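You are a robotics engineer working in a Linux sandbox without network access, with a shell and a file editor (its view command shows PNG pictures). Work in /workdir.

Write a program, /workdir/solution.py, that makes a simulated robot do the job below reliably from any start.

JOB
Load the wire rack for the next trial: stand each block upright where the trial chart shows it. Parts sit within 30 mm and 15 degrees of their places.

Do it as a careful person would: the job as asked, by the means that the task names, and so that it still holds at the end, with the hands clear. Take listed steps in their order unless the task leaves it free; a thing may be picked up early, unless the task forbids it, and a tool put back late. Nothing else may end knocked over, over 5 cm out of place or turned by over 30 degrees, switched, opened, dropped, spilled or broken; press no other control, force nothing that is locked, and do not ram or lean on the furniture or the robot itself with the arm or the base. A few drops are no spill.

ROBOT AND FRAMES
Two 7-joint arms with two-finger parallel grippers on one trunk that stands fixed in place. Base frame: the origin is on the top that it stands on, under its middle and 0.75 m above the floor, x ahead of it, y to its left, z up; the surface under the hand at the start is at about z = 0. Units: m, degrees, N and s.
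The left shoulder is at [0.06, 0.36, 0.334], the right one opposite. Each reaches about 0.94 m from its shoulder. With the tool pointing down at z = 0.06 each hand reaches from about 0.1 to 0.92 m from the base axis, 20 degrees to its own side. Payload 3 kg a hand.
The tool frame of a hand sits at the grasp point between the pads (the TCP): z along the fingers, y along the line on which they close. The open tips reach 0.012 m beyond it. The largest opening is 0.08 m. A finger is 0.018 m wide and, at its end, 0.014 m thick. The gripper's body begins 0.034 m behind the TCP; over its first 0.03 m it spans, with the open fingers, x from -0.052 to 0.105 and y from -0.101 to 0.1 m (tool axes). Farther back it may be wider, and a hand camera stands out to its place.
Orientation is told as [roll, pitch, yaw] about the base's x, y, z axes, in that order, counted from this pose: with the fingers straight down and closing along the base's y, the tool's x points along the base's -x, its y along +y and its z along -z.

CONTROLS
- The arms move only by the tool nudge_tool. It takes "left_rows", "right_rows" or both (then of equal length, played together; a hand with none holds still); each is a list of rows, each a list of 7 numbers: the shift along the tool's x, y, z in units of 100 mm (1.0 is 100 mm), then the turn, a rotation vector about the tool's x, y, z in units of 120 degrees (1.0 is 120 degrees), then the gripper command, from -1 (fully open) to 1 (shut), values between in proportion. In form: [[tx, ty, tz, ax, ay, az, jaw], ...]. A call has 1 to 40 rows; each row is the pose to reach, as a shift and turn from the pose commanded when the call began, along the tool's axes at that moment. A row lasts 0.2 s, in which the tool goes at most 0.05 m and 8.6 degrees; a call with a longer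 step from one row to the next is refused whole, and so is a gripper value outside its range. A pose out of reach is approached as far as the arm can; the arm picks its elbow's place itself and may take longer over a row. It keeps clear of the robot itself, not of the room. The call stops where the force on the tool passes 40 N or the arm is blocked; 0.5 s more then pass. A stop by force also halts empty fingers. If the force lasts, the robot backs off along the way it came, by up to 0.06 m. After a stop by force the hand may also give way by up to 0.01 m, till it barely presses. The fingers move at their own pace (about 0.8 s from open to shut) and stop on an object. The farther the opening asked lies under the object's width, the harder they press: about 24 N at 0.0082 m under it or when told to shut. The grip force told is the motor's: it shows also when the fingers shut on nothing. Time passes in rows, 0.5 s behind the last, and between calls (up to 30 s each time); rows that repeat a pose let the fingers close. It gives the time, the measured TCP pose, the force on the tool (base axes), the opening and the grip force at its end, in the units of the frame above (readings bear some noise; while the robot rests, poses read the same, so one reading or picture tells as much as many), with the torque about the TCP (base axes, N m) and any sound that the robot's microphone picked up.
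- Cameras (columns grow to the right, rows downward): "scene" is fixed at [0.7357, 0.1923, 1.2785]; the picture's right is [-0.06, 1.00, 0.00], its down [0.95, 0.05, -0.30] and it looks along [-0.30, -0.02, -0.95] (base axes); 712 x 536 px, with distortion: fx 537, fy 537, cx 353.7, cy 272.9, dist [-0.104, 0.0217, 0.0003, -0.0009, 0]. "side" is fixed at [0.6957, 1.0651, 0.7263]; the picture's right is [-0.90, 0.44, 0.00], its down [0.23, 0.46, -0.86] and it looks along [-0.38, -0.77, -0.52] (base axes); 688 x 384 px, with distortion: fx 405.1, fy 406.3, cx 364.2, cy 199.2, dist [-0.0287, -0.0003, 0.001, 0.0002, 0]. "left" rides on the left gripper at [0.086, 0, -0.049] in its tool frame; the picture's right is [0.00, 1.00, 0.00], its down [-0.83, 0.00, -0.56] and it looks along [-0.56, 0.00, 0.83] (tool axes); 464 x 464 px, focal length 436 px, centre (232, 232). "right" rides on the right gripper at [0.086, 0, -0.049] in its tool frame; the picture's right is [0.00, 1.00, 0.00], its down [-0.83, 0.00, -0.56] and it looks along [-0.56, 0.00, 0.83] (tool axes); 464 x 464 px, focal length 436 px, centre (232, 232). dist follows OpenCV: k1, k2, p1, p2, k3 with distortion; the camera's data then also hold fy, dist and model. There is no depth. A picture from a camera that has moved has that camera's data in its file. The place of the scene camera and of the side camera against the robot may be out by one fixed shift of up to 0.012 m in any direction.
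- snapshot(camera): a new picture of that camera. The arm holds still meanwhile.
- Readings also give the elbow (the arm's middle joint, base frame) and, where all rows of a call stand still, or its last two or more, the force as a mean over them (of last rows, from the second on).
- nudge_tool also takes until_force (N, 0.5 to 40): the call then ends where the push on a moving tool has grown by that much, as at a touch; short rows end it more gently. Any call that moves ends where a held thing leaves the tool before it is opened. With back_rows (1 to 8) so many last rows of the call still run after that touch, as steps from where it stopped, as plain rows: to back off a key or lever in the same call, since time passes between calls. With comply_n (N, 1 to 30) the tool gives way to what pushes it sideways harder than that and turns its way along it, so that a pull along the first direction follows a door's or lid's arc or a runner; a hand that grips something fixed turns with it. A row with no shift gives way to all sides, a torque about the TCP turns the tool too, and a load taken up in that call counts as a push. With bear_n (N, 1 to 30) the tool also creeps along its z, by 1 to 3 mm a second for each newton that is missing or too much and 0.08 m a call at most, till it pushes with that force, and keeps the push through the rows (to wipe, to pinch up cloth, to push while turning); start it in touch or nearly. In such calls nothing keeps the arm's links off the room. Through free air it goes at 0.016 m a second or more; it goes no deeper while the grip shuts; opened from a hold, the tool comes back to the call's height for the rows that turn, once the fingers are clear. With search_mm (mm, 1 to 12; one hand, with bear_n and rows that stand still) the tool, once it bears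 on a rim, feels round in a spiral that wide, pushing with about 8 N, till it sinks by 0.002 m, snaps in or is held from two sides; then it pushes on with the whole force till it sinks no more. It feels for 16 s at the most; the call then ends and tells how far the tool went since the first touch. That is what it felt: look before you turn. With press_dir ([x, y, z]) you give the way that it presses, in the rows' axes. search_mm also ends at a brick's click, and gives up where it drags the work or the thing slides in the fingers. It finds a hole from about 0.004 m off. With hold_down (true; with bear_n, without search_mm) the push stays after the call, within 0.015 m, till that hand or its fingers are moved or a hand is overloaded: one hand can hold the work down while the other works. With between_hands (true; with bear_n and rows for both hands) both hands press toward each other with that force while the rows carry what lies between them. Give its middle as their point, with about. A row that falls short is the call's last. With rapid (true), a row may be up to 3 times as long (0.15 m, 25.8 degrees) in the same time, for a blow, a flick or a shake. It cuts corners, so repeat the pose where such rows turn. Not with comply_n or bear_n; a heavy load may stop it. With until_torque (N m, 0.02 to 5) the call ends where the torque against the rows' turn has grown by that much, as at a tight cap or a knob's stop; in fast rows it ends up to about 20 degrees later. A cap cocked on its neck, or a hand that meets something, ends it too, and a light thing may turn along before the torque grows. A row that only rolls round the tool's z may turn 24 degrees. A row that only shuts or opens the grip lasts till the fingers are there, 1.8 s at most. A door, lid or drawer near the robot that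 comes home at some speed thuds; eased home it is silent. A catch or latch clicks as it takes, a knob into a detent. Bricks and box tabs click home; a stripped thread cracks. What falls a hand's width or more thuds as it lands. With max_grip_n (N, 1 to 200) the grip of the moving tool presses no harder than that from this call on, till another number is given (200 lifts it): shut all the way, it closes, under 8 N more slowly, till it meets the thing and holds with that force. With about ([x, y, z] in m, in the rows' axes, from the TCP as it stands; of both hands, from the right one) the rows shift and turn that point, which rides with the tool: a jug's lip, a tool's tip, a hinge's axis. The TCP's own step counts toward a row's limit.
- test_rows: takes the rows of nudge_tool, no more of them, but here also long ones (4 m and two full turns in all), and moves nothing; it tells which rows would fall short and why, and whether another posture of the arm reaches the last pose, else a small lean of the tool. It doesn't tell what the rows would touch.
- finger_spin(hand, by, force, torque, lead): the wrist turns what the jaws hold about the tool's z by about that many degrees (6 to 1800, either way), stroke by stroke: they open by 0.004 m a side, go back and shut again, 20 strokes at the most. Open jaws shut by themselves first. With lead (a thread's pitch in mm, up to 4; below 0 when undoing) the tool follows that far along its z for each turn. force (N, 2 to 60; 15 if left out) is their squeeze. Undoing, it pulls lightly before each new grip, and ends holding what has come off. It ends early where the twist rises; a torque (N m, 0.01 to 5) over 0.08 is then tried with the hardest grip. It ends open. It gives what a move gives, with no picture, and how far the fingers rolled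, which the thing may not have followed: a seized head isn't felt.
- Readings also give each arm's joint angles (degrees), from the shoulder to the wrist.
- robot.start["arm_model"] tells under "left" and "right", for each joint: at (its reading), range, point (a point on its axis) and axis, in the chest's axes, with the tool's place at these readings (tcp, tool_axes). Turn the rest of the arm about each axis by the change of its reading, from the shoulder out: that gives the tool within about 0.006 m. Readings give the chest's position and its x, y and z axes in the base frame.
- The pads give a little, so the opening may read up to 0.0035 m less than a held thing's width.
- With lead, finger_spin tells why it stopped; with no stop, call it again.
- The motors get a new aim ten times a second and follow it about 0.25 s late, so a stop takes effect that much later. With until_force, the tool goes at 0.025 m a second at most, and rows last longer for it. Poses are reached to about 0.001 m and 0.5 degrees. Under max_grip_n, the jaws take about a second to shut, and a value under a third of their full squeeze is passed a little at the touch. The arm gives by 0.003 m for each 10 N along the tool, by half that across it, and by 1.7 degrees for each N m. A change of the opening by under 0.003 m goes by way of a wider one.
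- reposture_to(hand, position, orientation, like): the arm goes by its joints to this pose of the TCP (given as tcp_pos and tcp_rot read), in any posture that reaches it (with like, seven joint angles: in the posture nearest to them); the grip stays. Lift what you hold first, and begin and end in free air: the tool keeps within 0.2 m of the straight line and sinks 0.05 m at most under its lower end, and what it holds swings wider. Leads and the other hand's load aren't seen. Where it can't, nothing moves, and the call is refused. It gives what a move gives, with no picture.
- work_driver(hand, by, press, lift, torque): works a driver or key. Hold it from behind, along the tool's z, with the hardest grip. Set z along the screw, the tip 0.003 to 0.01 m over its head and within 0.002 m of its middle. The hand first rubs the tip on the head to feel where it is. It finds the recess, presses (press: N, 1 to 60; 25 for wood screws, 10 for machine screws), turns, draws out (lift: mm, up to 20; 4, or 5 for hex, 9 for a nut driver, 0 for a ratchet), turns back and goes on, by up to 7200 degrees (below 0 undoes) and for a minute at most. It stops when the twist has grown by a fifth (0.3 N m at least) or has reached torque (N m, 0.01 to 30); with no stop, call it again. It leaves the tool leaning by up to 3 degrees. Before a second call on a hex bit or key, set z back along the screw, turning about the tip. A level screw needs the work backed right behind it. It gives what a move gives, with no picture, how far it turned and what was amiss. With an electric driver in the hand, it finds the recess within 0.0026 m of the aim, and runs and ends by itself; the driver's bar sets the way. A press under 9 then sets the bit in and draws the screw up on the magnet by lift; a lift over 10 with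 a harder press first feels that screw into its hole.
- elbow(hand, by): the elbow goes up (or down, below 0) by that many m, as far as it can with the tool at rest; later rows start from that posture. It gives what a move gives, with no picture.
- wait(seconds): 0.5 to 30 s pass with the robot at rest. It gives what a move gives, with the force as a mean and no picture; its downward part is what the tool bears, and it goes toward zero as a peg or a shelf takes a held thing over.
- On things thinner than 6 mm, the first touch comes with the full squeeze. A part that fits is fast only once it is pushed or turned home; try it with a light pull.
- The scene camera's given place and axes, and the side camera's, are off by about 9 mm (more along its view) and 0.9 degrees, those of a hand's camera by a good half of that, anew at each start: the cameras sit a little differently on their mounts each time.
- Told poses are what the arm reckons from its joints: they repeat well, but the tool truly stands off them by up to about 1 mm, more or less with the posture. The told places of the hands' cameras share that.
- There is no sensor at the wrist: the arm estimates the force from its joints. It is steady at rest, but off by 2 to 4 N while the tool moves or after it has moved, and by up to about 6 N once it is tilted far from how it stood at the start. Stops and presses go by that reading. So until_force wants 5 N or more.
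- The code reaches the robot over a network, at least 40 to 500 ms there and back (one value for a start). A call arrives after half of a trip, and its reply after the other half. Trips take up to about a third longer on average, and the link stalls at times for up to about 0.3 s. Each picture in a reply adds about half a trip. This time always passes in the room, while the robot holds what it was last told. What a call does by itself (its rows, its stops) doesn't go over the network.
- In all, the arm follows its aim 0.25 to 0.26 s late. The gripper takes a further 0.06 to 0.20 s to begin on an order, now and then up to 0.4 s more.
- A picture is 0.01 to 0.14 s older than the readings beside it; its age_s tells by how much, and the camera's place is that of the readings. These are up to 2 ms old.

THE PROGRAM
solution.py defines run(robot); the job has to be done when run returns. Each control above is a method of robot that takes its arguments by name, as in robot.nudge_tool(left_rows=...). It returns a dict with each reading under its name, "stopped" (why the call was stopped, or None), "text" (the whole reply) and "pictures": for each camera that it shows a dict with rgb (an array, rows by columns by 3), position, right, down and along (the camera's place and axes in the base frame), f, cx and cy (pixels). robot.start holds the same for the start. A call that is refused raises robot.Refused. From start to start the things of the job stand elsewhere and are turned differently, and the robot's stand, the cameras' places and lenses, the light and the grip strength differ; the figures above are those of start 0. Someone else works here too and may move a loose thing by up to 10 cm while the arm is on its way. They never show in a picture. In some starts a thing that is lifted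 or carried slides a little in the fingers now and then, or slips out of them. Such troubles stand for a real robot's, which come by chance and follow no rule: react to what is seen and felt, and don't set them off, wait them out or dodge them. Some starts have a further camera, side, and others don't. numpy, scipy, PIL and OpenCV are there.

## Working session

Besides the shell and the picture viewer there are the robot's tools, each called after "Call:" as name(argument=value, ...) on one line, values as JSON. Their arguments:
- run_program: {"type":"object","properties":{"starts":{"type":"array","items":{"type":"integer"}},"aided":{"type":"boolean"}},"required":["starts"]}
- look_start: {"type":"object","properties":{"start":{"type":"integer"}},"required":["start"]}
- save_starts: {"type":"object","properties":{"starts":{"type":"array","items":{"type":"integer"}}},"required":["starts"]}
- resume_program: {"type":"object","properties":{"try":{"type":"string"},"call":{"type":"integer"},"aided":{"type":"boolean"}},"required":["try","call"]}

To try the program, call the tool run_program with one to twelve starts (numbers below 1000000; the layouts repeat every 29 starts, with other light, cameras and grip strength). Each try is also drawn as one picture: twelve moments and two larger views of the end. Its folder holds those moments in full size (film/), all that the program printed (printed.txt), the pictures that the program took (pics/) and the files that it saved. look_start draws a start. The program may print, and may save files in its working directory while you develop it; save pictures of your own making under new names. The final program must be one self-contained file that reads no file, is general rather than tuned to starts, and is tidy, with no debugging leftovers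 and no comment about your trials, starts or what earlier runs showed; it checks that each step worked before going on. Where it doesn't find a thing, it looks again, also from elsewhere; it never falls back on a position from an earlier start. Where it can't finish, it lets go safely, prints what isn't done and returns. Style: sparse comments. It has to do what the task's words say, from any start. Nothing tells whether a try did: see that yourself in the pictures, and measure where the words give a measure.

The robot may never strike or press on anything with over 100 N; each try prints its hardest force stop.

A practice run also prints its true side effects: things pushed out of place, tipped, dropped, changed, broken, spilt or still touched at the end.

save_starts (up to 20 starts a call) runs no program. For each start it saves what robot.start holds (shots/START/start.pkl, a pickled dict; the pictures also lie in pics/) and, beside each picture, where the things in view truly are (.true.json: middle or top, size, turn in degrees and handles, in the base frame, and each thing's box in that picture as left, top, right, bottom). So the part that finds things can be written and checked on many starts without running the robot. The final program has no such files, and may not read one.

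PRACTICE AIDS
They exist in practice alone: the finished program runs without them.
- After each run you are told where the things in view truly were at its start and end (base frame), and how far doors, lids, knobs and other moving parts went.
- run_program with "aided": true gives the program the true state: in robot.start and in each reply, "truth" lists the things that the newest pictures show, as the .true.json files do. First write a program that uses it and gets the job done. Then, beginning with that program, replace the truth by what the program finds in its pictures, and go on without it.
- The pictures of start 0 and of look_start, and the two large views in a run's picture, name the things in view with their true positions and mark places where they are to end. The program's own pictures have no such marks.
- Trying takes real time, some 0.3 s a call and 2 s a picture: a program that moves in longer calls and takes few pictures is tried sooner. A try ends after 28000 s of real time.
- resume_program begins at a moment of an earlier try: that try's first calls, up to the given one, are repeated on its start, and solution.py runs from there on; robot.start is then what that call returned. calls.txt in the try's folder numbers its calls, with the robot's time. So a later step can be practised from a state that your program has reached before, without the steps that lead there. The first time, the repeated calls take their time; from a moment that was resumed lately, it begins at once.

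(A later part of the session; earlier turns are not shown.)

View /workdir/v/a.png

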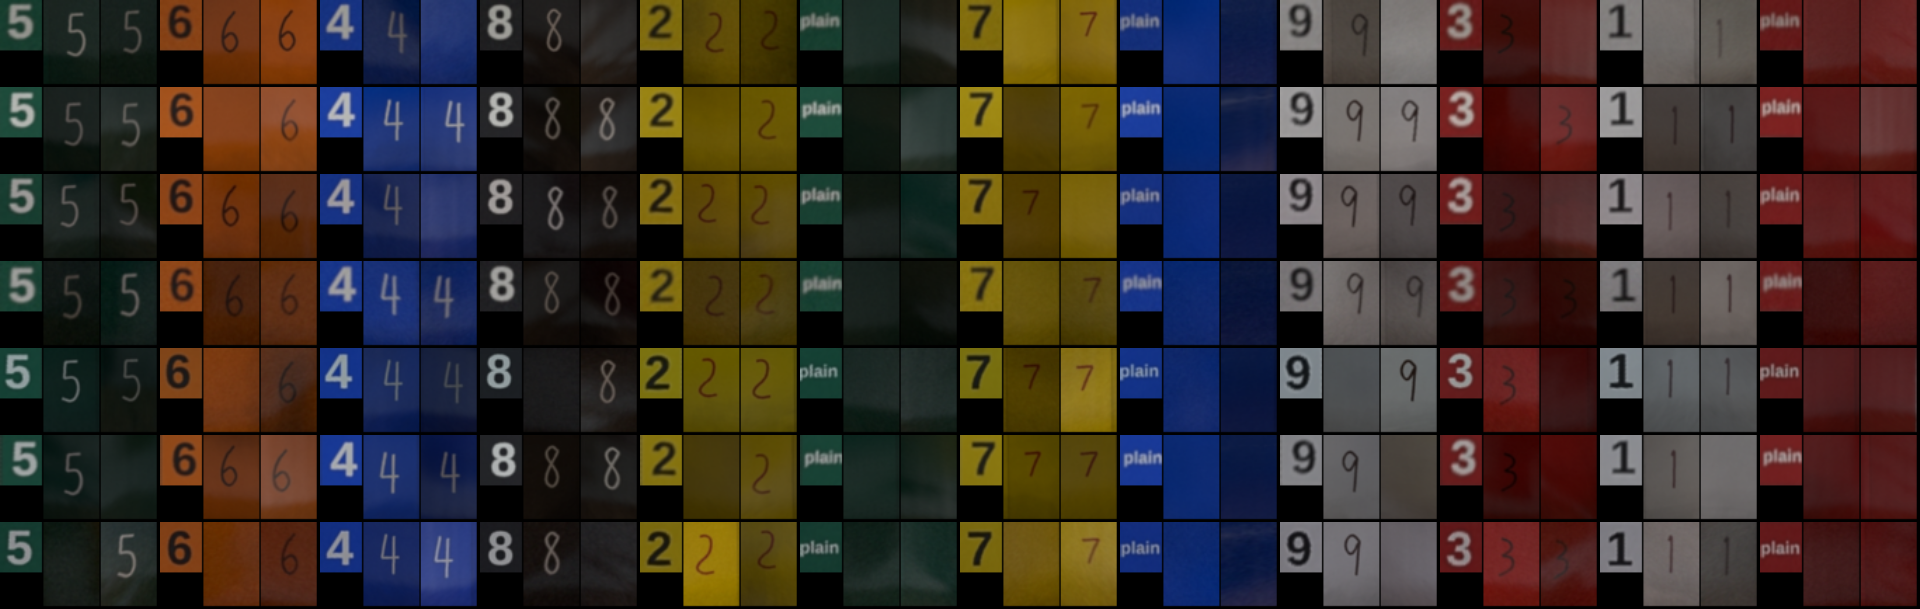

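```bash
cd /workdir; wc -l src/*.py; cat src/a_geo.py src/b_arm.py
```

```text
  144 src/a_geo.py
  137 src/b_arm.py
  277 src/c_see.py
  140 src/d_rack.py
   33 src/d_read.py
  309 src/e_plan.py
   85 src/f_body.py
  184 src/g_bench.py
  249 src/h_job.py
 1558 total
"""Loads the wire rack with the blocks as the trial chart shows them."""
import itertools

import cv2
import numpy as np
from scipy.ndimage import map_coordinates
from scipy.optimize import linear_sum_assignment
from scipy.spatial.transform import Rotation

SIDES = ("left", "right")
UP = np.array([0.0, 0.0, 1.0])
TOOL_DOWN = np.diag([-1.0, 1.0, -1.0])
BLOCK_HALF = np.array([0.0275, 0.0275, 0.0515])
CORNERS = np.array(list(itertools.product((-1, 1), repeat=3)), float)
EDGES = np.array([(a, b) for a, b in itertools.combinations(range(8), 2) if a ^ b in (1, 2, 4)])
EDGE_SIDES = (CORNERS[EDGES[:, 0]] + CORNERS[EDGES[:, 1]]) / 2
RANDOM = np.random.default_rng(0)


# ---------------------------------------------------------------- geometry

def dot(a, b):
    return np.einsum("...i,...i->...", a, b)


def norm(v):
    return np.sqrt(dot(v, v))


def unit(v):
    return v / (norm(v)[..., None] + 1e-12)


def turn(axes, degrees):
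    return Rotation.from_euler(axes, degrees, degrees=True).as_matrix()


def from_rotvec(v):
    return Rotation.from_rotvec(v.reshape(-1, 3)).as_matrix().reshape(v.shape + (3,))


def to_rotvec(R):
    return Rotation.from_matrix(R.reshape(-1, 3, 3)).as_rotvec().reshape(R.shape[:-1])


def rotate(R, v):
    return np.einsum("...ij,...j->...i", R, v)


def inverse(R):
    return np.swapaxes(R, -1, -2)


def angle_between(a, b):
    return np.degrees(np.arccos(np.clip(dot(unit(a), unit(b)), -1, 1)))


def grid_points(low, high, step):
    return np.array(list(itertools.product(*(np.arange(a, b, step) for a, b in zip(low, high)))))


class Box:
    def __init__(self, centre, axes=np.eye(3), half=BLOCK_HALF):
        self.centre = np.array(centre, float)
        self.axes = np.array(axes, float)
        self.half = np.array(half, float)

    def corners(self):
        return self.world(CORNERS * self.half)

    def world(self, local):
        return self.centre + np.asarray(local) @ self.axes.T

    def local(self, world):
        return (np.asarray(world) - self.centre) @ self.axes

    def part(self, low, high):
        low, high = np.array(low), np.array(high)
        return Box(self.world((low + high) / 2), self.axes, abs(high - low) / 2)

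    def carried(self, p, R):
        """This box, given in a frame at (p, R), in the frame outside."""
        return Box(p + R @ self.centre, R @ self.axes, self.half)

    def seen_from(self, p, R):
        return Box((self.centre - p) @ R, R.T @ self.axes, self.half)

    def distance(self, points):
        beyond = abs(self.local(points)) - self.half
        return norm(np.maximum(beyond, 0)) + np.minimum(beyond.max(-1), 0)


TABLE = Box((0, 0, 0))


def span(low, high):
    return TABLE.part(low, high)


def in_sight(eyes, points, boxes, margin=0.002):
    """Whether the lines from eyes to points pass clear of some boxes."""
    free = np.ones(np.broadcast(eyes, points).shape[:-1], bool)
    for box in boxes:
        start = box.local(eyes)
        ray = box.local(points) - start + 1e-12
        ends = np.stack([(-box.half - margin - start) / ray, (box.half + margin - start) / ray])
        near, far = ends.min(0).max(-1), ends.max(0).min(-1)
        free &= (near > far) | (near > 1) | (far < 0)
    return free


def box_gap(c1, R1, h1, c2, R2, h2):
    """Widest separating-axis gap between pairs of boxes; below 0 where they overlap."""
    R = inverse(R1) @ R2
    t = rotate(inverse(R1), c2 - c1)
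    A = abs(R)
    gap = np.maximum((abs(t) - h1 - rotate(A, h2)).max(-1),
                     (abs(rotate(inverse(R), t)) - h2 - rotate(inverse(A), h1)).max(-1))
    i, j = [1, 2, 0], [2, 0, 1]
    reach = (h1[..., i, None] * A[..., j, :] + h1[..., j, None] * A[..., i, :]
             + h2[..., None, i] * A[..., j] + h2[..., None, j] * A[..., i])
    apart = abs(t[..., j, None] * R[..., i, :] - t[..., i, None] * R[..., j, :]) - reach
    length = np.sqrt(np.maximum(1 - R * R, 1e-4))
    return np.maximum(gap, np.where(length > 0.05, apart / length, -1).max((-1, -2)))


def gap_between(a, b):
    return float(box_gap(a.centre, a.axes, a.half, b.centre, b.axes, b.half))


def swept_gaps(parts, P, R, obstacles, enough=0.03):
    """The least gap between boxes that ride on the poses (P, R) and some obstacles, for each pose."""
    (c1, R1, h1), (c2, R2, h2) = ([np.array(v) for v in zip(*((b.centre, b.axes, b.half) for b in boxes))]
                                  for boxes in (parts, obstacles))
    shape, P, R = P.shape[:-1], P.reshape(-1, 3), R.reshape(-1, 3, 3)
    centres = P[:, None] + rotate(R[:, None], c1)
    near = np.stack([box.distance(centres) for box in obstacles], -1) < norm(h1)[:, None] + enough
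    pose, part, other = np.nonzero(near)
    gaps = np.full(len(P), enough)
    np.minimum.at(gaps, pose, box_gap(centres[pose, part], R[pose] @ R1[part], h1[part],
                                      c2[other], R2[other], h2[other]))
    return gaps.reshape(shape)


# ---------------------------------------------------------------- the robot's body

UPPER, FORE, CROOK, WRIST, TOOL = 0.316, 0.384, 0.0825, 0.088, 0.207
CHAIN = [(0, 0, 0), (0, -1, 0), (0, 1, UPPER), (CROOK, 1, 0), (-CROOK, -1, FORE), (0, 1, 0), (WRIST, 1, 0)]
# link, centre in that link's frame, radius
LINK_BALLS = np.array([
    (0, 0, -0.04, -0.08, 0.062), (1, 0, 0, 0.06, 0.068), (1, 0, 0, -0.06, 0.068), (1, 0, -0.08, 0.035, 0.066),
    (1, 0, -0.15, 0, 0.064), (2, 0, 0, -0.10, 0.062), (2, 0.035, 0.025, -0.055, 0.062), (2, 0.0825, 0.055, 0, 0.06),
    (3, 0, 0, 0.055, 0.06), (3, -0.04, 0.045, 0.03, 0.062), (3, -0.0825, 0.10, 0, 0.061),
    (4, 0, 0, -0.225, 0.06), (4, 0, 0.045, -0.18, 0.05), (4, 0, 0.075, -0.135, 0.038),
    (4, 0, 0.085, -0.09, 0.038), (4, 0, 0.088, -0.045, 0.042), (4, 0, 0.08, 0, 0.056),
    (5, 0, 0, -0.02, 0.053), (5, 0, 0, 0.015, 0.052), (5, 0.045, 0.015, 0.005, 0.052),
    (5, 0.088, 0.05, 0, 0.05), (5, 0.088, 0.015, 0, 0.05), (5, 0.088, -0.015, 0, 0.048),
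    (5, 0.088, -0.045, 0, 0.047), (5, 0.088, -0.075, 0, 0.046)])
BALL_LINKS, BALL_RADII = LINK_BALLS[:, 0].astype(int), LINK_BALLS[:, 4]
SHOULDER_BALLS, WRIST_BALLS = 5, 15
HAND_BALLS = np.array([(0, y, z, 0.031) for y in (-0.08, -0.04, 0, 0.04, 0.08) for z in (-0.052, -0.086)]
                      + [(0, y, z, 0.02) for y in (-0.046, 0.046) for z in (-0.002, -0.022)]
                      + [(-0.033, 0, -0.067, 0.031), (0.05, 0, -0.072, 0.026), (0.086, 0, -0.057, 0.029)])
HAND_BOXES = [span((-0.023, -0.101, -0.104), (0.023, 0.101, -0.034)),
              span((-0.052, -0.017, -0.088), (-0.02, 0.017, -0.047)),
              span((0.02, -0.014, -0.095), (0.06, 0.014, -0.055)),
              span((0.06, -0.016, -0.078), (0.106, 0.016, -0.038))]
STAND = [span((-0.11, -0.04, 0), (0.075, 0.04, 0.115)),
         Box((-0.125, 0, 0.52), turn("y", -17), (0.03, 0.022, 0.45))]
CAMERA_AT = np.array([0.086, 0, -0.049])
CAMERA_AXES = turn("y", -34.1) @ np.array([[0, -1, 0], [1, 0, 0], [0, 0, 1.0]])
OPEN = 0.08


def finger_boxes(opening):
    return [span((-wide, s * opening / 2, start), (wide, s * (opening / 2 + thick), end)) for s in (-1, 1)
            for wide, thick, start, end in ((0.009, 0.015, -0.008, 0.012), (0.01, 0.021, -0.02, -0.008),
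                                            (0.011, 0.026, -0.034, -0.02))]


class Arm:
    """Kinematics of one arm. Postures are in radians, with the same signs for both arms."""

    def __init__(self, name, start):
        self.name = name
        self.side = 1 if name == "left" else -1
        model = start["arm_model"][name]
        self.shoulder = np.array(start["chest position"]) + model["point"][0]
        self.signs = np.array([-self.side, 1, -self.side, -1, -self.side, -1, -self.side])
        limits = self.posture(np.array(model["range"]).T)
        self.low, self.high = limits.min(0), limits.max(0)
        self.high[3], self.low[5] = np.radians([-30, 38])  # short of a straight elbow and a folded wrist
        self.ball_centres = LINK_BALLS[:, 1:4].copy()
        self.ball_centres[np.arange(len(LINK_BALLS)), np.where(BALL_LINKS % 2, 2, 1)] *= -self.side
        self.boxes = HAND_BOXES + [span((-0.033, 0, -0.142), (0.033, self.side * 0.092, -0.104))]
        self.hand_balls = np.vstack([HAND_BALLS, (0, self.side * 0.064, -0.123, 0.038)])
        x, y, _ = self.shoulder
        self.column = [span((x - 0.07, y - 0.07, 0), (x + 0.07, y + 0.07, 0.15)),
                       span((x - 0.16, y - 0.098, 0), (x + 0.02, y + 0.098, 0.1)),
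                       span((x - 0.055, y - 0.055, 0.15), (x + 0.055, y + 0.055, 0.21))]

    def posture(self, reading):
        return np.radians(np.asarray(reading) * self.signs + [0, 0, 0, 0, 0, 180, 0])

    def frames(self, q):
        """Origins and axes of the seven links and the tool, for an array of postures."""
        origins, axes = np.empty(q.shape[:-1] + (8, 3)), np.empty(q.shape[:-1] + (8, 3, 3))
        (x, y, z), p = np.eye(3), self.shoulder
        cos, sin = np.cos(q)[..., None], np.sin(q)[..., None]
        for i, (ahead, twist, along) in enumerate(CHAIN):
            if twist:
                y, z = twist * z, -twist * y
            if ahead or along:
                p = p + ahead * x + along * z
            x, y = cos[..., i, :] * x + sin[..., i, :] * y, cos[..., i, :] * y - sin[..., i, :] * x
            origins[..., i, :], axes[..., i, :, 0], axes[..., i, :, 1], axes[..., i, :, 2] = p, x, y, z
        origins[..., 7, :], axes[..., 7, :, :] = p + TOOL * z, axes[..., 6, :, :] * (-1, -1, 1)
        return origins, axes

    def tool(self, q):
        origins, axes = self.frames(q)
        return origins[..., 7, :], axes[..., 7, :, :]

    def elbow_height(self, q):
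        return self.frames(q)[0][..., 3, 2]

    def balls(self, origins, axes):
        return np.concatenate([origins[..., k, None, :] + self.ball_centres[BALL_LINKS == k] @ inverse(axes[..., k, :, :])
                               for k in range(6)], -2)

    def hand(self, opening):
        return self.boxes + finger_boxes(opening)

    def slack(self, q):
        return (np.minimum(q - self.low, self.high - q) * (1, 1, 1, 2.5, 1, 1.3, 1)).min(-1)

    def postures(self, p, R, count=60):
        """Every way to hold the tool at a pose, sampled along the last joint."""
        q7 = np.linspace(self.low[6], self.high[6], count)
        x6, y6 = np.outer(np.sin(q7), R[:, 1]) - np.outer(np.cos(q7), R[:, 0]), -R[:, 2]
        z6 = np.cross(x6, y6)
        V = p - TOOL * R[:, 2] - WRIST * x6 - self.shoulder
        a, b = np.hypot(UPPER, CROOK), np.hypot(FORE, CROOK)
        found = []
        with np.errstate(invalid="ignore"):
            q4 = (np.arccos((a * a + b * b - dot(V, V)) / (2 * a * b)) - np.pi
                  - np.arctan(CROOK / UPPER) - np.arctan(CROOK / FORE))
            c, s = np.cos(q4)[:, None], np.sin(q4)[:, None]
            vx, vy = CROOK * (c - 1) + UPPER * s, FORE - CROOK * s + UPPER * c
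            for branch in (1, -1):
                q6 = np.arctan2(dot(V, x6), V @ y6) + branch * np.arccos(vy[:, 0] / np.hypot(dot(V, x6), V @ y6))
                y4 = np.sin(q6)[:, None] * x6 + np.cos(q6)[:, None] * y6
                x4 = (V - vy * y4) / vx
                z4 = np.cross(x4, y4)
                x3, z3 = c * x4 - s * y4, s * x4 + c * y4
                found += [np.stack([np.arctan2(m * z3[:, 1], m * z3[:, 0]), m * np.arccos(z3[:, 2]),
                                    np.arctan2(-m * z4[:, 2], -m * x3[:, 2]), q4,
                                    np.arctan2(dot(z6, x4), dot(z6, z4)), q6 % (2 * np.pi), q7], -1) for m in (1, -1)]
            found = np.concatenate(found)
            return found[self.slack(found) > 0]

    def step(self, q, p, R, wish=0):
        """The least change of the joints toward a pose, as the arm's own control takes it, and the tool's miss."""
        origins, axes = self.frames(q)
        z = axes[:, :7, :, 2]
        J = np.concatenate([np.cross(z, origins[:, 7:] - origins[:, :7]), z], -1)
        twist = R @ inverse(axes[:, 7])
        miss = np.concatenate([p - origins[:, 7], (twist - inverse(twist))[:, [2, 0, 1], [1, 2, 0]] / 2], -1)
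        wish = np.broadcast_to(wish, q.shape)
        push = np.linalg.solve(inverse(J) @ J + 1e-6 * np.eye(6), (miss - rotate(inverse(J), wish))[..., None])
        return q + wish + rotate(J, push[..., 0])

    def follow(self, q, P, R):
        """The postures along tool paths (paths by steps), and where the joints would have to jump."""
        track = [q]
        for t in range(P.shape[1]):
            track.append(self.step(self.step(track[-1], P[:, t], R[:, t]), P[:, t], R[:, t]))
        track = np.stack(track, 1)
        return track[:, 1:], abs(np.diff(track, axis=1)).max(-1) > 0.24
```

```bash
cd /workdir; cat src/c_see.py
```

```text
# ---------------------------------------------------------------- seeing boxes

FLANKS = np.array([-9, -7.5, -6, -4.5, -3, 3, 4.5, 6, 7.5, 9])
MOUNT_PLAY = np.array([0.004, 0.004, 0.008, 0.007, 0.007, 0.009])


class View:
    """One picture with its camera, edge maps and the depth of the robot's own parts."""

    def __init__(self, camera, picture, mount, balls=(), boxes=()):
        self.camera, self.mount = camera, mount
        self.focal = np.array([picture["f"], picture.get("fy", picture["f"])])
        self.middle = np.array([picture["cx"], picture["cy"]]) - 0.5
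        self.origin = np.array(picture["position"], float)
        self.told_axes = np.array([picture["right"], picture["down"], picture["along"]], float).T
        rgb = np.ascontiguousarray(picture["rgb"])
        if "dist" in picture:
            K = np.array([[self.focal[0], 0, self.middle[0]], [0, self.focal[1], self.middle[1]], [0, 0, 1]])
            rgb = cv2.undistort(rgb, K, np.array(picture["dist"], float))
        self.rgb = rgb.astype(np.float32)
        self.size = np.array(rgb.shape[1::-1])
        self.log = cv2.GaussianBlur(np.log(self.rgb + 25), (0, 0), 0.9)
        gx, gy = (cv2.Sobel(self.log, cv2.CV_32F, *d) / 8 for d in ((1, 0), (0, 1)))
        xx, yy, xy = dot(gx, gx), dot(gy, gy), dot(gx, gy)
        floor = max(0.009 ** 2, 4 * float(np.percentile(xx + yy, 30)))
        self.grain = np.dstack([xx - yy, 2 * xy, xx + yy]) / (xx + yy + floor)[..., None]
        self.robot_depth = np.full(rgb.shape[:2], 9, np.float32)
        self.paint(self.robot_depth, balls, boxes)

    def pose(self):
        return self.origin + self.told_axes @ self.mount[:3], self.told_axes @ from_rotvec(self.mount[3:])

    def project(self, points):
        origin, axes = self.pose()
        seen = (points - origin) @ axes
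        depth = seen[..., 2]
        return seen[..., :2] / np.maximum(depth, 0.01)[..., None] * self.focal + self.middle, depth

    def rays(self, pixels):
        flat = (pixels - self.middle) / self.focal
        return np.concatenate([flat, np.ones_like(flat[..., :1])], -1) @ self.pose()[1].T

    def paint(self, depth_map, balls=(), boxes=(), grow=3):
        shapes = []
        for centre, radius in balls:
            ring = np.linspace(0, 2 * np.pi, 16, endpoint=False)[:, None]
            ray = centre - self.pose()[0]
            if norm(ray) > 1.2 * radius:
                a = unit(np.cross(ray, (0.3, 0.9, 0.1)))
                shapes.append(centre + radius * (np.cos(ring) * a + np.sin(ring) * np.cross(unit(ray), a)))
        for points in shapes + [b.corners() for b in boxes]:
            pixels, depth = self.project(points)
            if depth.min() > 0.01:
                hull = cv2.convexHull(np.clip(pixels, -5000, 5000).round().astype(np.int32))
                mask = np.zeros(depth_map.shape, np.uint8)
                cv2.fillConvexPoly(mask, hull, 1)
                cv2.polylines(mask, [hull], True, 1, 2 * grow)
                np.minimum(depth_map, depth.mean(), out=depth_map, where=mask > 0)
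        return depth_map

    def index(self, pixels):
        whole = np.clip(pixels + 0.5, 0, self.size - 1).astype(np.int32)
        return whole[..., 1], whole[..., 0]

    def open_at(self, pixels, depth, depth_map=None, border=2):
        depth_map = self.robot_depth if depth_map is None else depth_map
        inside = ((pixels >= border) & (pixels < self.size - 1 - border)).all(-1)
        return inside & (depth > 0.03) & (depth < depth_map[self.index(pixels)])

    def sees(self, points, others=()):
        return self.open_at(*self.project(points)) & in_sight(self.pose()[0], points, others)

    def sample(self, image, pixels):
        flat = np.asarray(pixels, np.float32).reshape(-1, pixels.shape[-2], 2)
        values = cv2.remap(image, flat, None, cv2.INTER_LINEAR, borderMode=cv2.BORDER_REPLICATE)
        return values.reshape(pixels.shape[:-1] + image.shape[2:])


def calibrate(views, mounts):
    """A first guess of how the hand cameras sit on their mounts, from the features that two pictures share."""
    sift, marks, ends = cv2.SIFT_create(500, contrastThreshold=0.02), [], []
    for view in views:
        points, looks = sift.detectAndCompute(view.rgb.mean(-1).astype(np.uint8), (view.robot_depth > 8).astype(np.uint8))
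        if len(points) > 2:
            marks.append((view, view.rays(np.array([p.pt for p in points])) @ view.pose()[1], looks))
    for (a, rays_a, looks_a), (b, rays_b, looks_b) in itertools.combinations(marks, 2):
        sure = [m for m, second in cv2.BFMatcher().knnMatch(looks_a, looks_b, k=2) if m.distance < 0.75 * second.distance]
        ends += [(view.origin, view.told_axes, SIDES.index(view.camera), ray) for m in sure if len(sure) > 5
                 for view, ray in ((a, rays_a[m.queryIdx]), (b, rays_b[m.trainIdx]))]
    if not ends:
        return
    origin, axes, camera, ray = map(np.array, zip(*ends))

    def misses(x):
        mount = (x.reshape(2, 6) * MOUNT_PLAY)[camera]
        eyes, rays = origin + rotate(axes, mount[:, :3]), unit(rotate(axes, ray + np.cross(mount[:, 3:], ray)))
        base = unit(eyes[1::2] - eyes[::2])
        u, v = np.cross(base, rays[::2]), np.cross(base, rays[1::2])
        return views[0].focal[0] * dot(u, rays[1::2]) / (np.hypot(norm(u), norm(v)) + 1e-9)

    x = np.zeros(12)
    for pixels in np.geomspace(6, 0.8, 14):
        miss = misses(x)
        J = np.array([misses(x + d) - miss for d in 0.01 * np.eye(12)]) / 0.01
        weighted = J * 0.3 / (1 + (miss / pixels) ** 2) ** 2
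        x -= np.linalg.solve(weighted @ J.T + np.eye(12), weighted @ miss + x)
    for name, mount in zip(SIDES, x.reshape(2, 6) * MOUNT_PLAY):
        mounts[name][:] = mount


def faces_seen(eye, half):
    """For each edge of a box, how many of its two faces look toward an eye given in the box's frame."""
    return ((eye[..., None, :] * EDGE_SIDES > half) & (EDGE_SIDES != 0)).sum(-1)


class Outliner:
    """Scores box poses by how well their edges lie along the edges of some pictures."""

    def __init__(self, views, blur, known=()):
        self.layers = [(view, cv2.GaussianBlur(view.grain, (0, 0), blur(view) if callable(blur) else blur),
                        view.paint(view.robot_depth.copy(), boxes=known, grow=2)) for view in views]

    def score(self, centres, axes, half=BLOCK_HALF, marks=(0.25, 0.75)):
        total, weight = np.zeros(len(centres)), np.zeros(len(centres))
        offsets = (CORNERS * half) @ axes.T
        for view, grain, depth_map in self.layers:
            pixel, depth = view.project(centres)
            near = np.flatnonzero((depth > 0.06) & (abs(pixel - view.middle) < view.size * 0.55).all(-1))
            corners = view.project(centres[near, None] + offsets)[0].astype(np.float32)
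            a = corners[:, EDGES[:, 0]]
            d = corners[:, EDGES[:, 1]] - a
            square = dot(d, d) + 1e-6
            cos2, sin2 = (d[..., 1] ** 2 - d[..., 0] ** 2) / square, -2 * d[..., 0] * d[..., 1] / square
            faces = faces_seen((view.pose()[0] - centres[near]) @ axes, half)
            worth = np.array([0, 1, 0.5])[faces] * np.minimum(np.sqrt(square) / 25, 1) / (7 * len(marks))
            for t in marks:
                at = a + t * d
                w = worth * view.open_at(at, depth[near, None] - 0.02, depth_map)
                g = grain[view.index(at)]
                total[near] += dot(w, g[..., 0] * cos2 + g[..., 1] * sin2)
                weight[near] += w.sum(-1)
        return total / (weight + 0.5)


def edge_matches(view, box, others, reach):
    """Points on a box's visible edges, the edges' normals in the picture, and how far off the real edges lie."""
    corners = box.corners()
    faces = faces_seen(box.local(view.pose()[0]), box.half)
    edges = EDGES[faces > 0]
    t = np.linspace(0.12, 0.88, 15).reshape(3, 5)[None, :, :, None]
    points = corners[edges[:, 0], None, None] * (1 - t) + corners[edges[:, 1], None, None] * t
    pixels, depth = view.project(points)
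    run = pixels[:, -1, -1] - pixels[:, 0, 0]
    normal = np.repeat(unit(run)[:, None, ::-1] * (1, -1), 3, 1)
    use = view.sees(points, others).all(-1) & (norm(run) > 7)[:, None]
    outer = np.repeat((faces[faces > 0] == 1)[:, None], 3, 1)[use]
    points, pixels, normal, depth = points[use][:, 2], pixels[use], normal[use], depth[use][:, 2]
    if not len(points):
        return None
    scale = np.maximum(view.focal[0] / depth / 1100, 1)[:, None]
    steps = np.linspace(-reach - 1, reach + 1, int(4 * reach) + 5)
    across = pixels[:, :, None] + (scale * steps)[:, None, :, None] * normal[:, None, None]
    profile = view.sample(view.log, across).mean(1)
    slope = norm(profile[:, 3:] - profile[:, :-3]) / 1.5
    steps = (steps[3:] + steps[:-3]) / 2
    peaks = (slope[:, 1:-1] >= slope[:, :-2]) & (slope[:, 1:-1] >= slope[:, 2:])
    merit = peaks * np.sqrt(slope[:, 1:-1]) / (1 + 1.5 * (steps[1:-1] / reach) ** 2)
    row, k = np.arange(len(points)), merit.argmax(1) + 1
    before, top, after = slope[row, k - 1], slope[row, k], slope[row, k + 1]
    shift = steps[k] + 0.25 * np.clip((after - before) / (2 * top - before - after + 1e-9), -1, 1)
    beside = pixels[:, :, None] + (scale * (shift[:, None] + FLANKS))[:, None, :, None] * normal[:, None, None]
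    flanks = np.median(view.sample(view.log, beside).mean(1).reshape(len(points), 2, -1, 3), 2)
    step = np.clip(norm(flanks[:, 0] - flanks[:, 1]) / (2 * top + 1e-6), 0, 1)  # a wire looks the same on both sides
    trust = peaks.any(1) * step * top ** 2 / (top ** 2 + 0.012 ** 2)
    return points, normal, shift, scale[:, 0], trust, np.where(outer, 1, 0.35)


def refine(views, boxes, others=(), reaches=(5, 3, 2, 2), mounts=None, loose=False):
    """Fits resting boxes (and, if given, the cameras' mounts) to the pictures' edges.

    Returns for each box the share of its outline that was found and the amount of it in view."""
    names = list(mounts or ())
    count = 9 * len(boxes) + 6 * len(names)
    for reach in reaches:
        H, g = np.zeros((count, count)), np.zeros(count)
        found, shown = np.zeros(len(boxes)), np.zeros(len(boxes))
        for i, box in enumerate(boxes):
            own = np.arange(9 * i, 9 * i + 9)
            near = [b for b in [*boxes, *others] if b is not box and norm(b.centre - box.centre) < 0.25]
            for view in views:
                pixel, depth = view.project(box.centre)
                if depth < 0.05 or (abs(pixel - view.middle) > view.size * 0.6).any():
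                    continue
                match = edge_matches(view, box, near, reach)
                if match is None:
                    continue
                points, normal, shift, scale, trust, worth = match
                origin, axes = view.pose()
                seen = (points - origin) @ axes
                lever = normal * view.focal / (seen[:, 2] * scale)[:, None]
                by_seen = np.column_stack([lever, -dot(lever, seen[:, :2]) / seen[:, 2]])
                by_point = by_seen @ axes.T
                J = [by_point, np.cross(points - box.centre, by_point),
                     by_point @ box.axes * box.local(points) / box.half]
                columns = own
                if view.camera in names:
                    J += [-by_seen, np.cross(by_seen, seen)]
                    columns = np.r_[own, 9 * len(boxes) + 6 * names.index(view.camera) + np.arange(6)]
                J = np.hstack(J)
                w = trust * worth / (1 + (shift / (0.4 * reach)) ** 2) * 0.5
                H[np.ix_(columns, columns)] += (J.T * w) @ J
                g[columns] += J.T @ (w * shift)
                found[i] += (worth * trust / (1 + (shift / 1.4) ** 4)).sum()
                shown[i] += worth.sum()
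            J, miss = box.priors(loose)
            H[np.ix_(own, own)] += J.T @ J + np.diag(np.repeat([0.02, 0.3, 0.02], 3) ** -2.0)
            g[own] += J.T @ miss
        for k, name in enumerate(names):
            own = 9 * len(boxes) + 6 * k + np.arange(6)
            H[own, own] += MOUNT_PLAY ** -2
            g[own] -= MOUNT_PLAY ** -2 * mounts[name]
        step = np.linalg.solve(H, g)
        for box, d in zip(boxes, step[:9 * len(boxes)].reshape(-1, 9)):
            box.centre, box.axes, box.half = box.centre + d[:3], from_rotvec(d[3:6]) @ box.axes, box.half + d[6:]
        for name, d in zip(names, step[9 * len(boxes):].reshape(-1, 6)):
            mounts[name] += d
    return found / (shown + 1e-9), shown / 20


class Block(Box):
    """A block and the level that it rests on: a frame whose xy plane is the table or a shelf."""

    def __init__(self, centre, axes, level, half=BLOCK_HALF):
        super().__init__(centre, axes, half)
        self.level = level

    def turned(self, axis="z", degrees=0):
        """The same box with its sides named anew."""
        R = turn(axis, degrees)
        return Block(self.centre, self.axes @ R, self.level, self.half @ abs(R))

    def upright(self):
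        return self.axes[:, 2] @ self.level.axes[:, 2] > 0.9

    def priors(self, loose):
        up = self.level.axes[:, 2]
        k = abs(up @ self.axes).argmax()
        standing = self.axes[:, k] * np.sign(up @ self.axes[:, k])
        J, miss = np.zeros((6, 9)), np.zeros(6)
        J[0, :3], J[0, 6 + k], miss[0] = up, -1, self.half[k] - self.level.local(self.centre)[2]
        J[1:3, 3:6] = self.level.axes[:, :2].T
        miss[1:3] = J[1:3, 3:6] @ np.cross(standing, up)
        J[3:, 6:], miss[3:] = np.eye(3), BLOCK_HALF - self.half
        slack = np.array([0.02, 0.3, 0.3, 2e-4, 2e-4, 2e-4] if loose else [3e-4, 0.003, 0.003, 0.001, 0.001, 0.0015])
        return J / slack[:, None], miss / slack


def resting_poses(level, lying):
    """The height of a resting block's middle and the turns to try for it."""
    if lying:
        return BLOCK_HALF[0], [level.axes @ turn("yz", (90, a)) for a in range(0, 180, 12)]
    return BLOCK_HALF[2], [level.axes @ turn("z", a) for a in range(0, 90, 13)]


def propose(outliner, level, spots, lying, most):
    """The best block poses on a level, one for each place, among the given spots (level xy)."""
    height, turns = resting_poses(level, lying)
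    centres = level.world(np.column_stack([spots, np.full(len(spots), height)]))
    scores = np.array([outliner.score(centres, axes) for axes in turns])
    best, blocks = scores.max(0), []
    while len(blocks) < most and best.max() > 0.15:
        i = best.argmax()
        blocks.append(Block(centres[i], turns[scores[:, i].argmax()], level))
        best[norm(centres - centres[i]) < 0.03] = 0
    return blocks
```

```bash
cd /workdir; cat src/d_rack.py src/d_read.py
```

```text
# ---------------------------------------------------------------- the rack and the chart

# Measures of the rack in its own frame: x to the back, y to the robot's left, z up the posts.
RACK_MIDDLE, RACK_LEAN = 0.24, 3.9
FLOORS = (0.174, -0.029, -0.234)
FRONT, BACK, POST, RAIL, WALL = -0.063, 0.064, 0.25, 0.229, 0.063
SLOT_DEPTH, SLOT_PITCH = -0.003, 0.1
# Measures of the chart from the middle of its tiles: x to its right, y up the card, z out of it.
CHART_MIDDLE, CHART_LEAN = 0.1105, 30
TILES = np.array([(0.062 * (column - 1.5), 0.0847 * (1 - row), 0) for row in range(3) for column in range(4)])
TILE_HALF = np.array([0.0185, 0.0215, 0])


class Rack(Box):
    # ends, radius and weight of the rods that show best; the two posts come first
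    RODS = ([((-0.0604, s * POST, -0.235), (-0.0604, s * POST, 0.24), 0.004, 1.5) for s in (-1, 1)]
            + [((FRONT, -POST, z - 0.003), (FRONT, POST, z - 0.003), 0.0015, 1) for z in FLOORS]
            + [((BACK, -0.2, z + WALL), (BACK, 0.2, z + WALL), 0.0025, 0.7) for z in FLOORS])

    def __init__(self, x, y, yaw):
        super().__init__((x, y, RACK_MIDDLE), turn("yz", (RACK_LEAN, yaw)), (BACK, POST, RACK_MIDDLE))
        self.place = np.array([x, y, yaw])
        self.shelves = [Box(self.world((0, 0, z)), self.axes) for z in FLOORS]

    def boxes(self):
        parts = [self.part((-0.065, s * (POST - 0.004), -0.244), (-0.056, s * (POST + 0.004), 0.244)) for s in (-1, 1)]
        for shelf in self.shelves:
            parts += [shelf.part((FRONT - 0.002, -POST, -0.005), (FRONT + 0.002, POST, 0)),
                      shelf.part((FRONT, -RAIL, -0.003), (BACK, RAIL, 0)),
                      shelf.part((BACK - 0.007, -RAIL, 0), (BACK + 0.003, RAIL, WALL + 0.003))]
            parts += [shelf.part((FRONT, s * (RAIL - 0.003), WALL - 0.004), (BACK, s * POST, WALL + 0.004)) for s in (-1, 1)]
        return parts

    def furniture(self):
        """The monitors behind and beside the rack, with room to spare."""
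        floor = Box((*self.centre[:2], 0), turn("z", self.place[2]))
        return [floor.part((0.185, -0.26, 0.1), (0.4, 0.38, 0.54)), floor.part((0.14, -0.08, 0), (0.4, 0.2, 0.1)),
                floor.part((-0.55, 0.66, 0), (0.15, 0.95, 0.58))]


class Chart(Box):
    RODS = ([(tile + TILE_HALF * (s, -1, 0), tile + TILE_HALF * (s, 1, 0), 0, 0.3) for tile in TILES for s in (-1, 1)]
            + [((-0.14, y, 0), (0.14, y, 0), 0.0015, 1) for y in TILES[::4, 1] - 0.0235]
            + [((x, -0.11, 0), (x, 0.085, 0), 0.0015, 1) for x in (-0.1445, 0.1445)])

    def __init__(self, x, y, yaw):
        super().__init__((x, y, CHART_MIDDLE), turn("xz", (90 - CHART_LEAN, yaw)))
        self.place = np.array([x, y, yaw])

    def boxes(self):
        floor = Box((*self.centre[:2], 0), turn("z", self.place[2]))
        return [self.part((-0.222, -0.125, -0.05), (0.168, 0.165, 0.004)), floor.part((-0.222, 0, 0), (0.168, 0.13, 0.13))]


class RodFinder:
    """Scores the places of a thing by how well its straight parts lie along the edges of some pictures."""

    def __init__(self, kind, views, blur, known=()):
        self.kind, self.layers = kind, Outliner(views, blur, known).layers
        self.ends = np.array([rod[:2] for rod in kind.RODS])
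        self.radii, self.weights = np.array([rod[2:] for rod in kind.RODS]).T

    def score(self, ends, radii, marks=12):
        """The summed fit of each rod, and the amount of it in view."""
        run = ends[..., 1:, :] - ends[..., :1, :]
        points = ends[..., :1, :] + np.linspace(0.03, 0.97, marks)[:, None] * run
        total, shown = 0, 0
        for view, grain, depth_map in self.layers:
            pixels, depth = view.project(points)
            normal = unit(view.project(points + 0.002 * run)[0] - pixels)[..., ::-1] * (1, -1)
            across = normal * (radii[..., None] * view.focal[0] / np.maximum(depth, 0.05))[..., None]
            g = (view.sample(grain, pixels + across) + view.sample(grain, pixels - across)) / 2
            seen = view.open_at(pixels, depth, depth_map)
            nx, ny = normal[..., 0], normal[..., 1]
            total = total + (seen * (g[..., 0] * (nx * nx - ny * ny) + g[..., 1] * 2 * nx * ny)).mean(-1)
            shown = shown + seen.mean(-1)
        return total, shown

    def fit(self, places):
        total, shown = self.score(np.array([self.kind(*place).world(self.ends) for place in places]), self.radii)
        return total @ self.weights / (shown @ self.weights + 1)

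    def settle(self, place, steps):
        for step in steps:
            places = place + grid_points((-1, -1, -1), (2, 2, 2), 1) * (step, step, 250 * step)
            scores = self.fit(places)
            place = places[scores.argmax()]
        return place, scores.max()

    def best(self, places, steps=(0.004, 0.004, 0.002)):
        """The thing at the best of some rough places, and its score."""
        place, _ = max((self.settle(place, steps) for place in places), key=lambda found: found[1])
        fine = RodFinder(self.kind, [layer[0] for layer in self.layers], 0.7)
        place, score = fine.settle(place, (0.002, 0.001, 0.001, 0.0005, 0.0005))
        return self.kind(*place), score


def find_rack(views):
    """Looks for two posts at the right distance, then fits the whole rack. Returns it with its score."""
    finder = RodFinder(Rack, views, 1.8)
    spots = grid_points((0.34, -0.6), (0.66, 0.95), 0.005)
    post = Rack(0, 0, 0).world(finder.ends[0]) + (0.0604, POST, 0)
    total, shown = finder.score(post + np.pad(spots, ((0, 0), (0, 1)))[:, None], finder.radii[:1], 10)
    merit, posts = total / (shown + 0.5), []
    for _ in range(60):
        posts.append(spots[merit.argmax()])
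        merit[norm(spots - posts[-1]) < 0.012] = -1
    places = np.array([(*(post + turn("z", yaw)[:2, :2] @ (0.0604, side * POST)), yaw)
                       for post in posts for side in (-1, 1) for yaw in range(-16, 17, 2)])
    return finder.best(places[np.argsort(-finder.fit(places))[:8]])


def find_chart(views):
    """Looks for three rows of dark or coloured tiles on a pale card. Returns the chart with its score."""
    step, shape = 0.005, (180, 400)
    spots = np.indices(shape).reshape(2, -1).T * step + (0.1, -1)
    heights = Chart(0, 0, 0).world(TILES[::4])[:, 2]
    total, count = np.zeros((2, 3, len(spots)))
    for view in views:
        darkest = cv2.erode(view.log.min(-1), np.ones((5, 5)))
        dye = np.clip(np.percentile(darkest, 75) - darkest - 0.4, 0, 0.8)
        for row, z in enumerate(heights):
            pixels, depth = view.project(np.column_stack([spots, np.full(len(spots), z)]))
            seen = view.open_at(pixels, depth)
            total[row] += seen * dye[view.index(pixels)]
            count[row] += seen
    dyed = (total / (count + 0.3)).reshape(3, *shape)
    yaws, scores = np.arange(-180, 180, 3), []
    for yaw in yaws:
        cells = Chart(0, 0, yaw).world(TILES[:, None] + [(0, 0, 0), (-0.031, 0, 0), (0.031, 0, 0)])[..., :2] / step
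        on, left, right = ([np.roll(dyed[i // 4], -cell, (0, 1)) for i, cell in enumerate(part)]
                           for part in cells.round().astype(int).swapaxes(0, 1))
        scores.append(np.clip(on - np.maximum(left, right), -0.1, 0.4).sum(0).ravel())
    merit, turns, places = np.max(scores, 0), yaws[np.argmax(scores, 0)], []
    for _ in range(8):
        places.append(np.r_[spots[merit.argmax()], turns[merit.argmax()]])
        merit[norm(spots - places[-1][:2]) < 0.03] = -9
    return RodFinder(Chart, views, 1.8).best(places, (0.005, 0.004, 0.003, 0.002))


# ---------------------------------------------------------------- reading colours and numbers

SHARP_ENOUGH = 0.9


class Panel:
    """A flat field with a mark on it, and the sharpest picture of it so far."""

    def __init__(self, width, height):
        x, y = np.meshgrid(np.arange(-width, width, 0.0005), np.arange(height, -height, -0.0005))
        self.points = np.dstack([x, y, 0 * x])
        self.sharpness, self.image = 0, None

    def sharpness_from(self, frame, eyes, focal, others):
        """Pixels to the millimetre that a camera would get."""
        seen = frame.local(eyes)
        free = in_sight(eyes[..., None, :], frame.world(self.points[::12, ::12].reshape(-1, 3)), others).all(-1)
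        return free * np.maximum(focal * seen[..., 2] / dot(seen, seen) / 1000, 0)

    def study(self, frame, view, others):
        sharpness = self.sharpness_from(frame, view.pose()[0], view.focal[0], others)
        if sharpness > self.sharpness:
            pixels, depth = view.project(frame.world(self.points))
            if view.open_at(pixels, depth).all():
                self.sharpness, self.image = sharpness, cv2.pyrDown(view.sample(view.rgb, pixels))


def side_frames(block):
    """A frame on each long side of a block, the first on its -x side."""
    return [Box(side.world((-side.half[0], 0, 0)), side.axes @ turn("xz", (90, -90)))
            for side in (block.turned("z", 90 * k) for k in range(4))]
```

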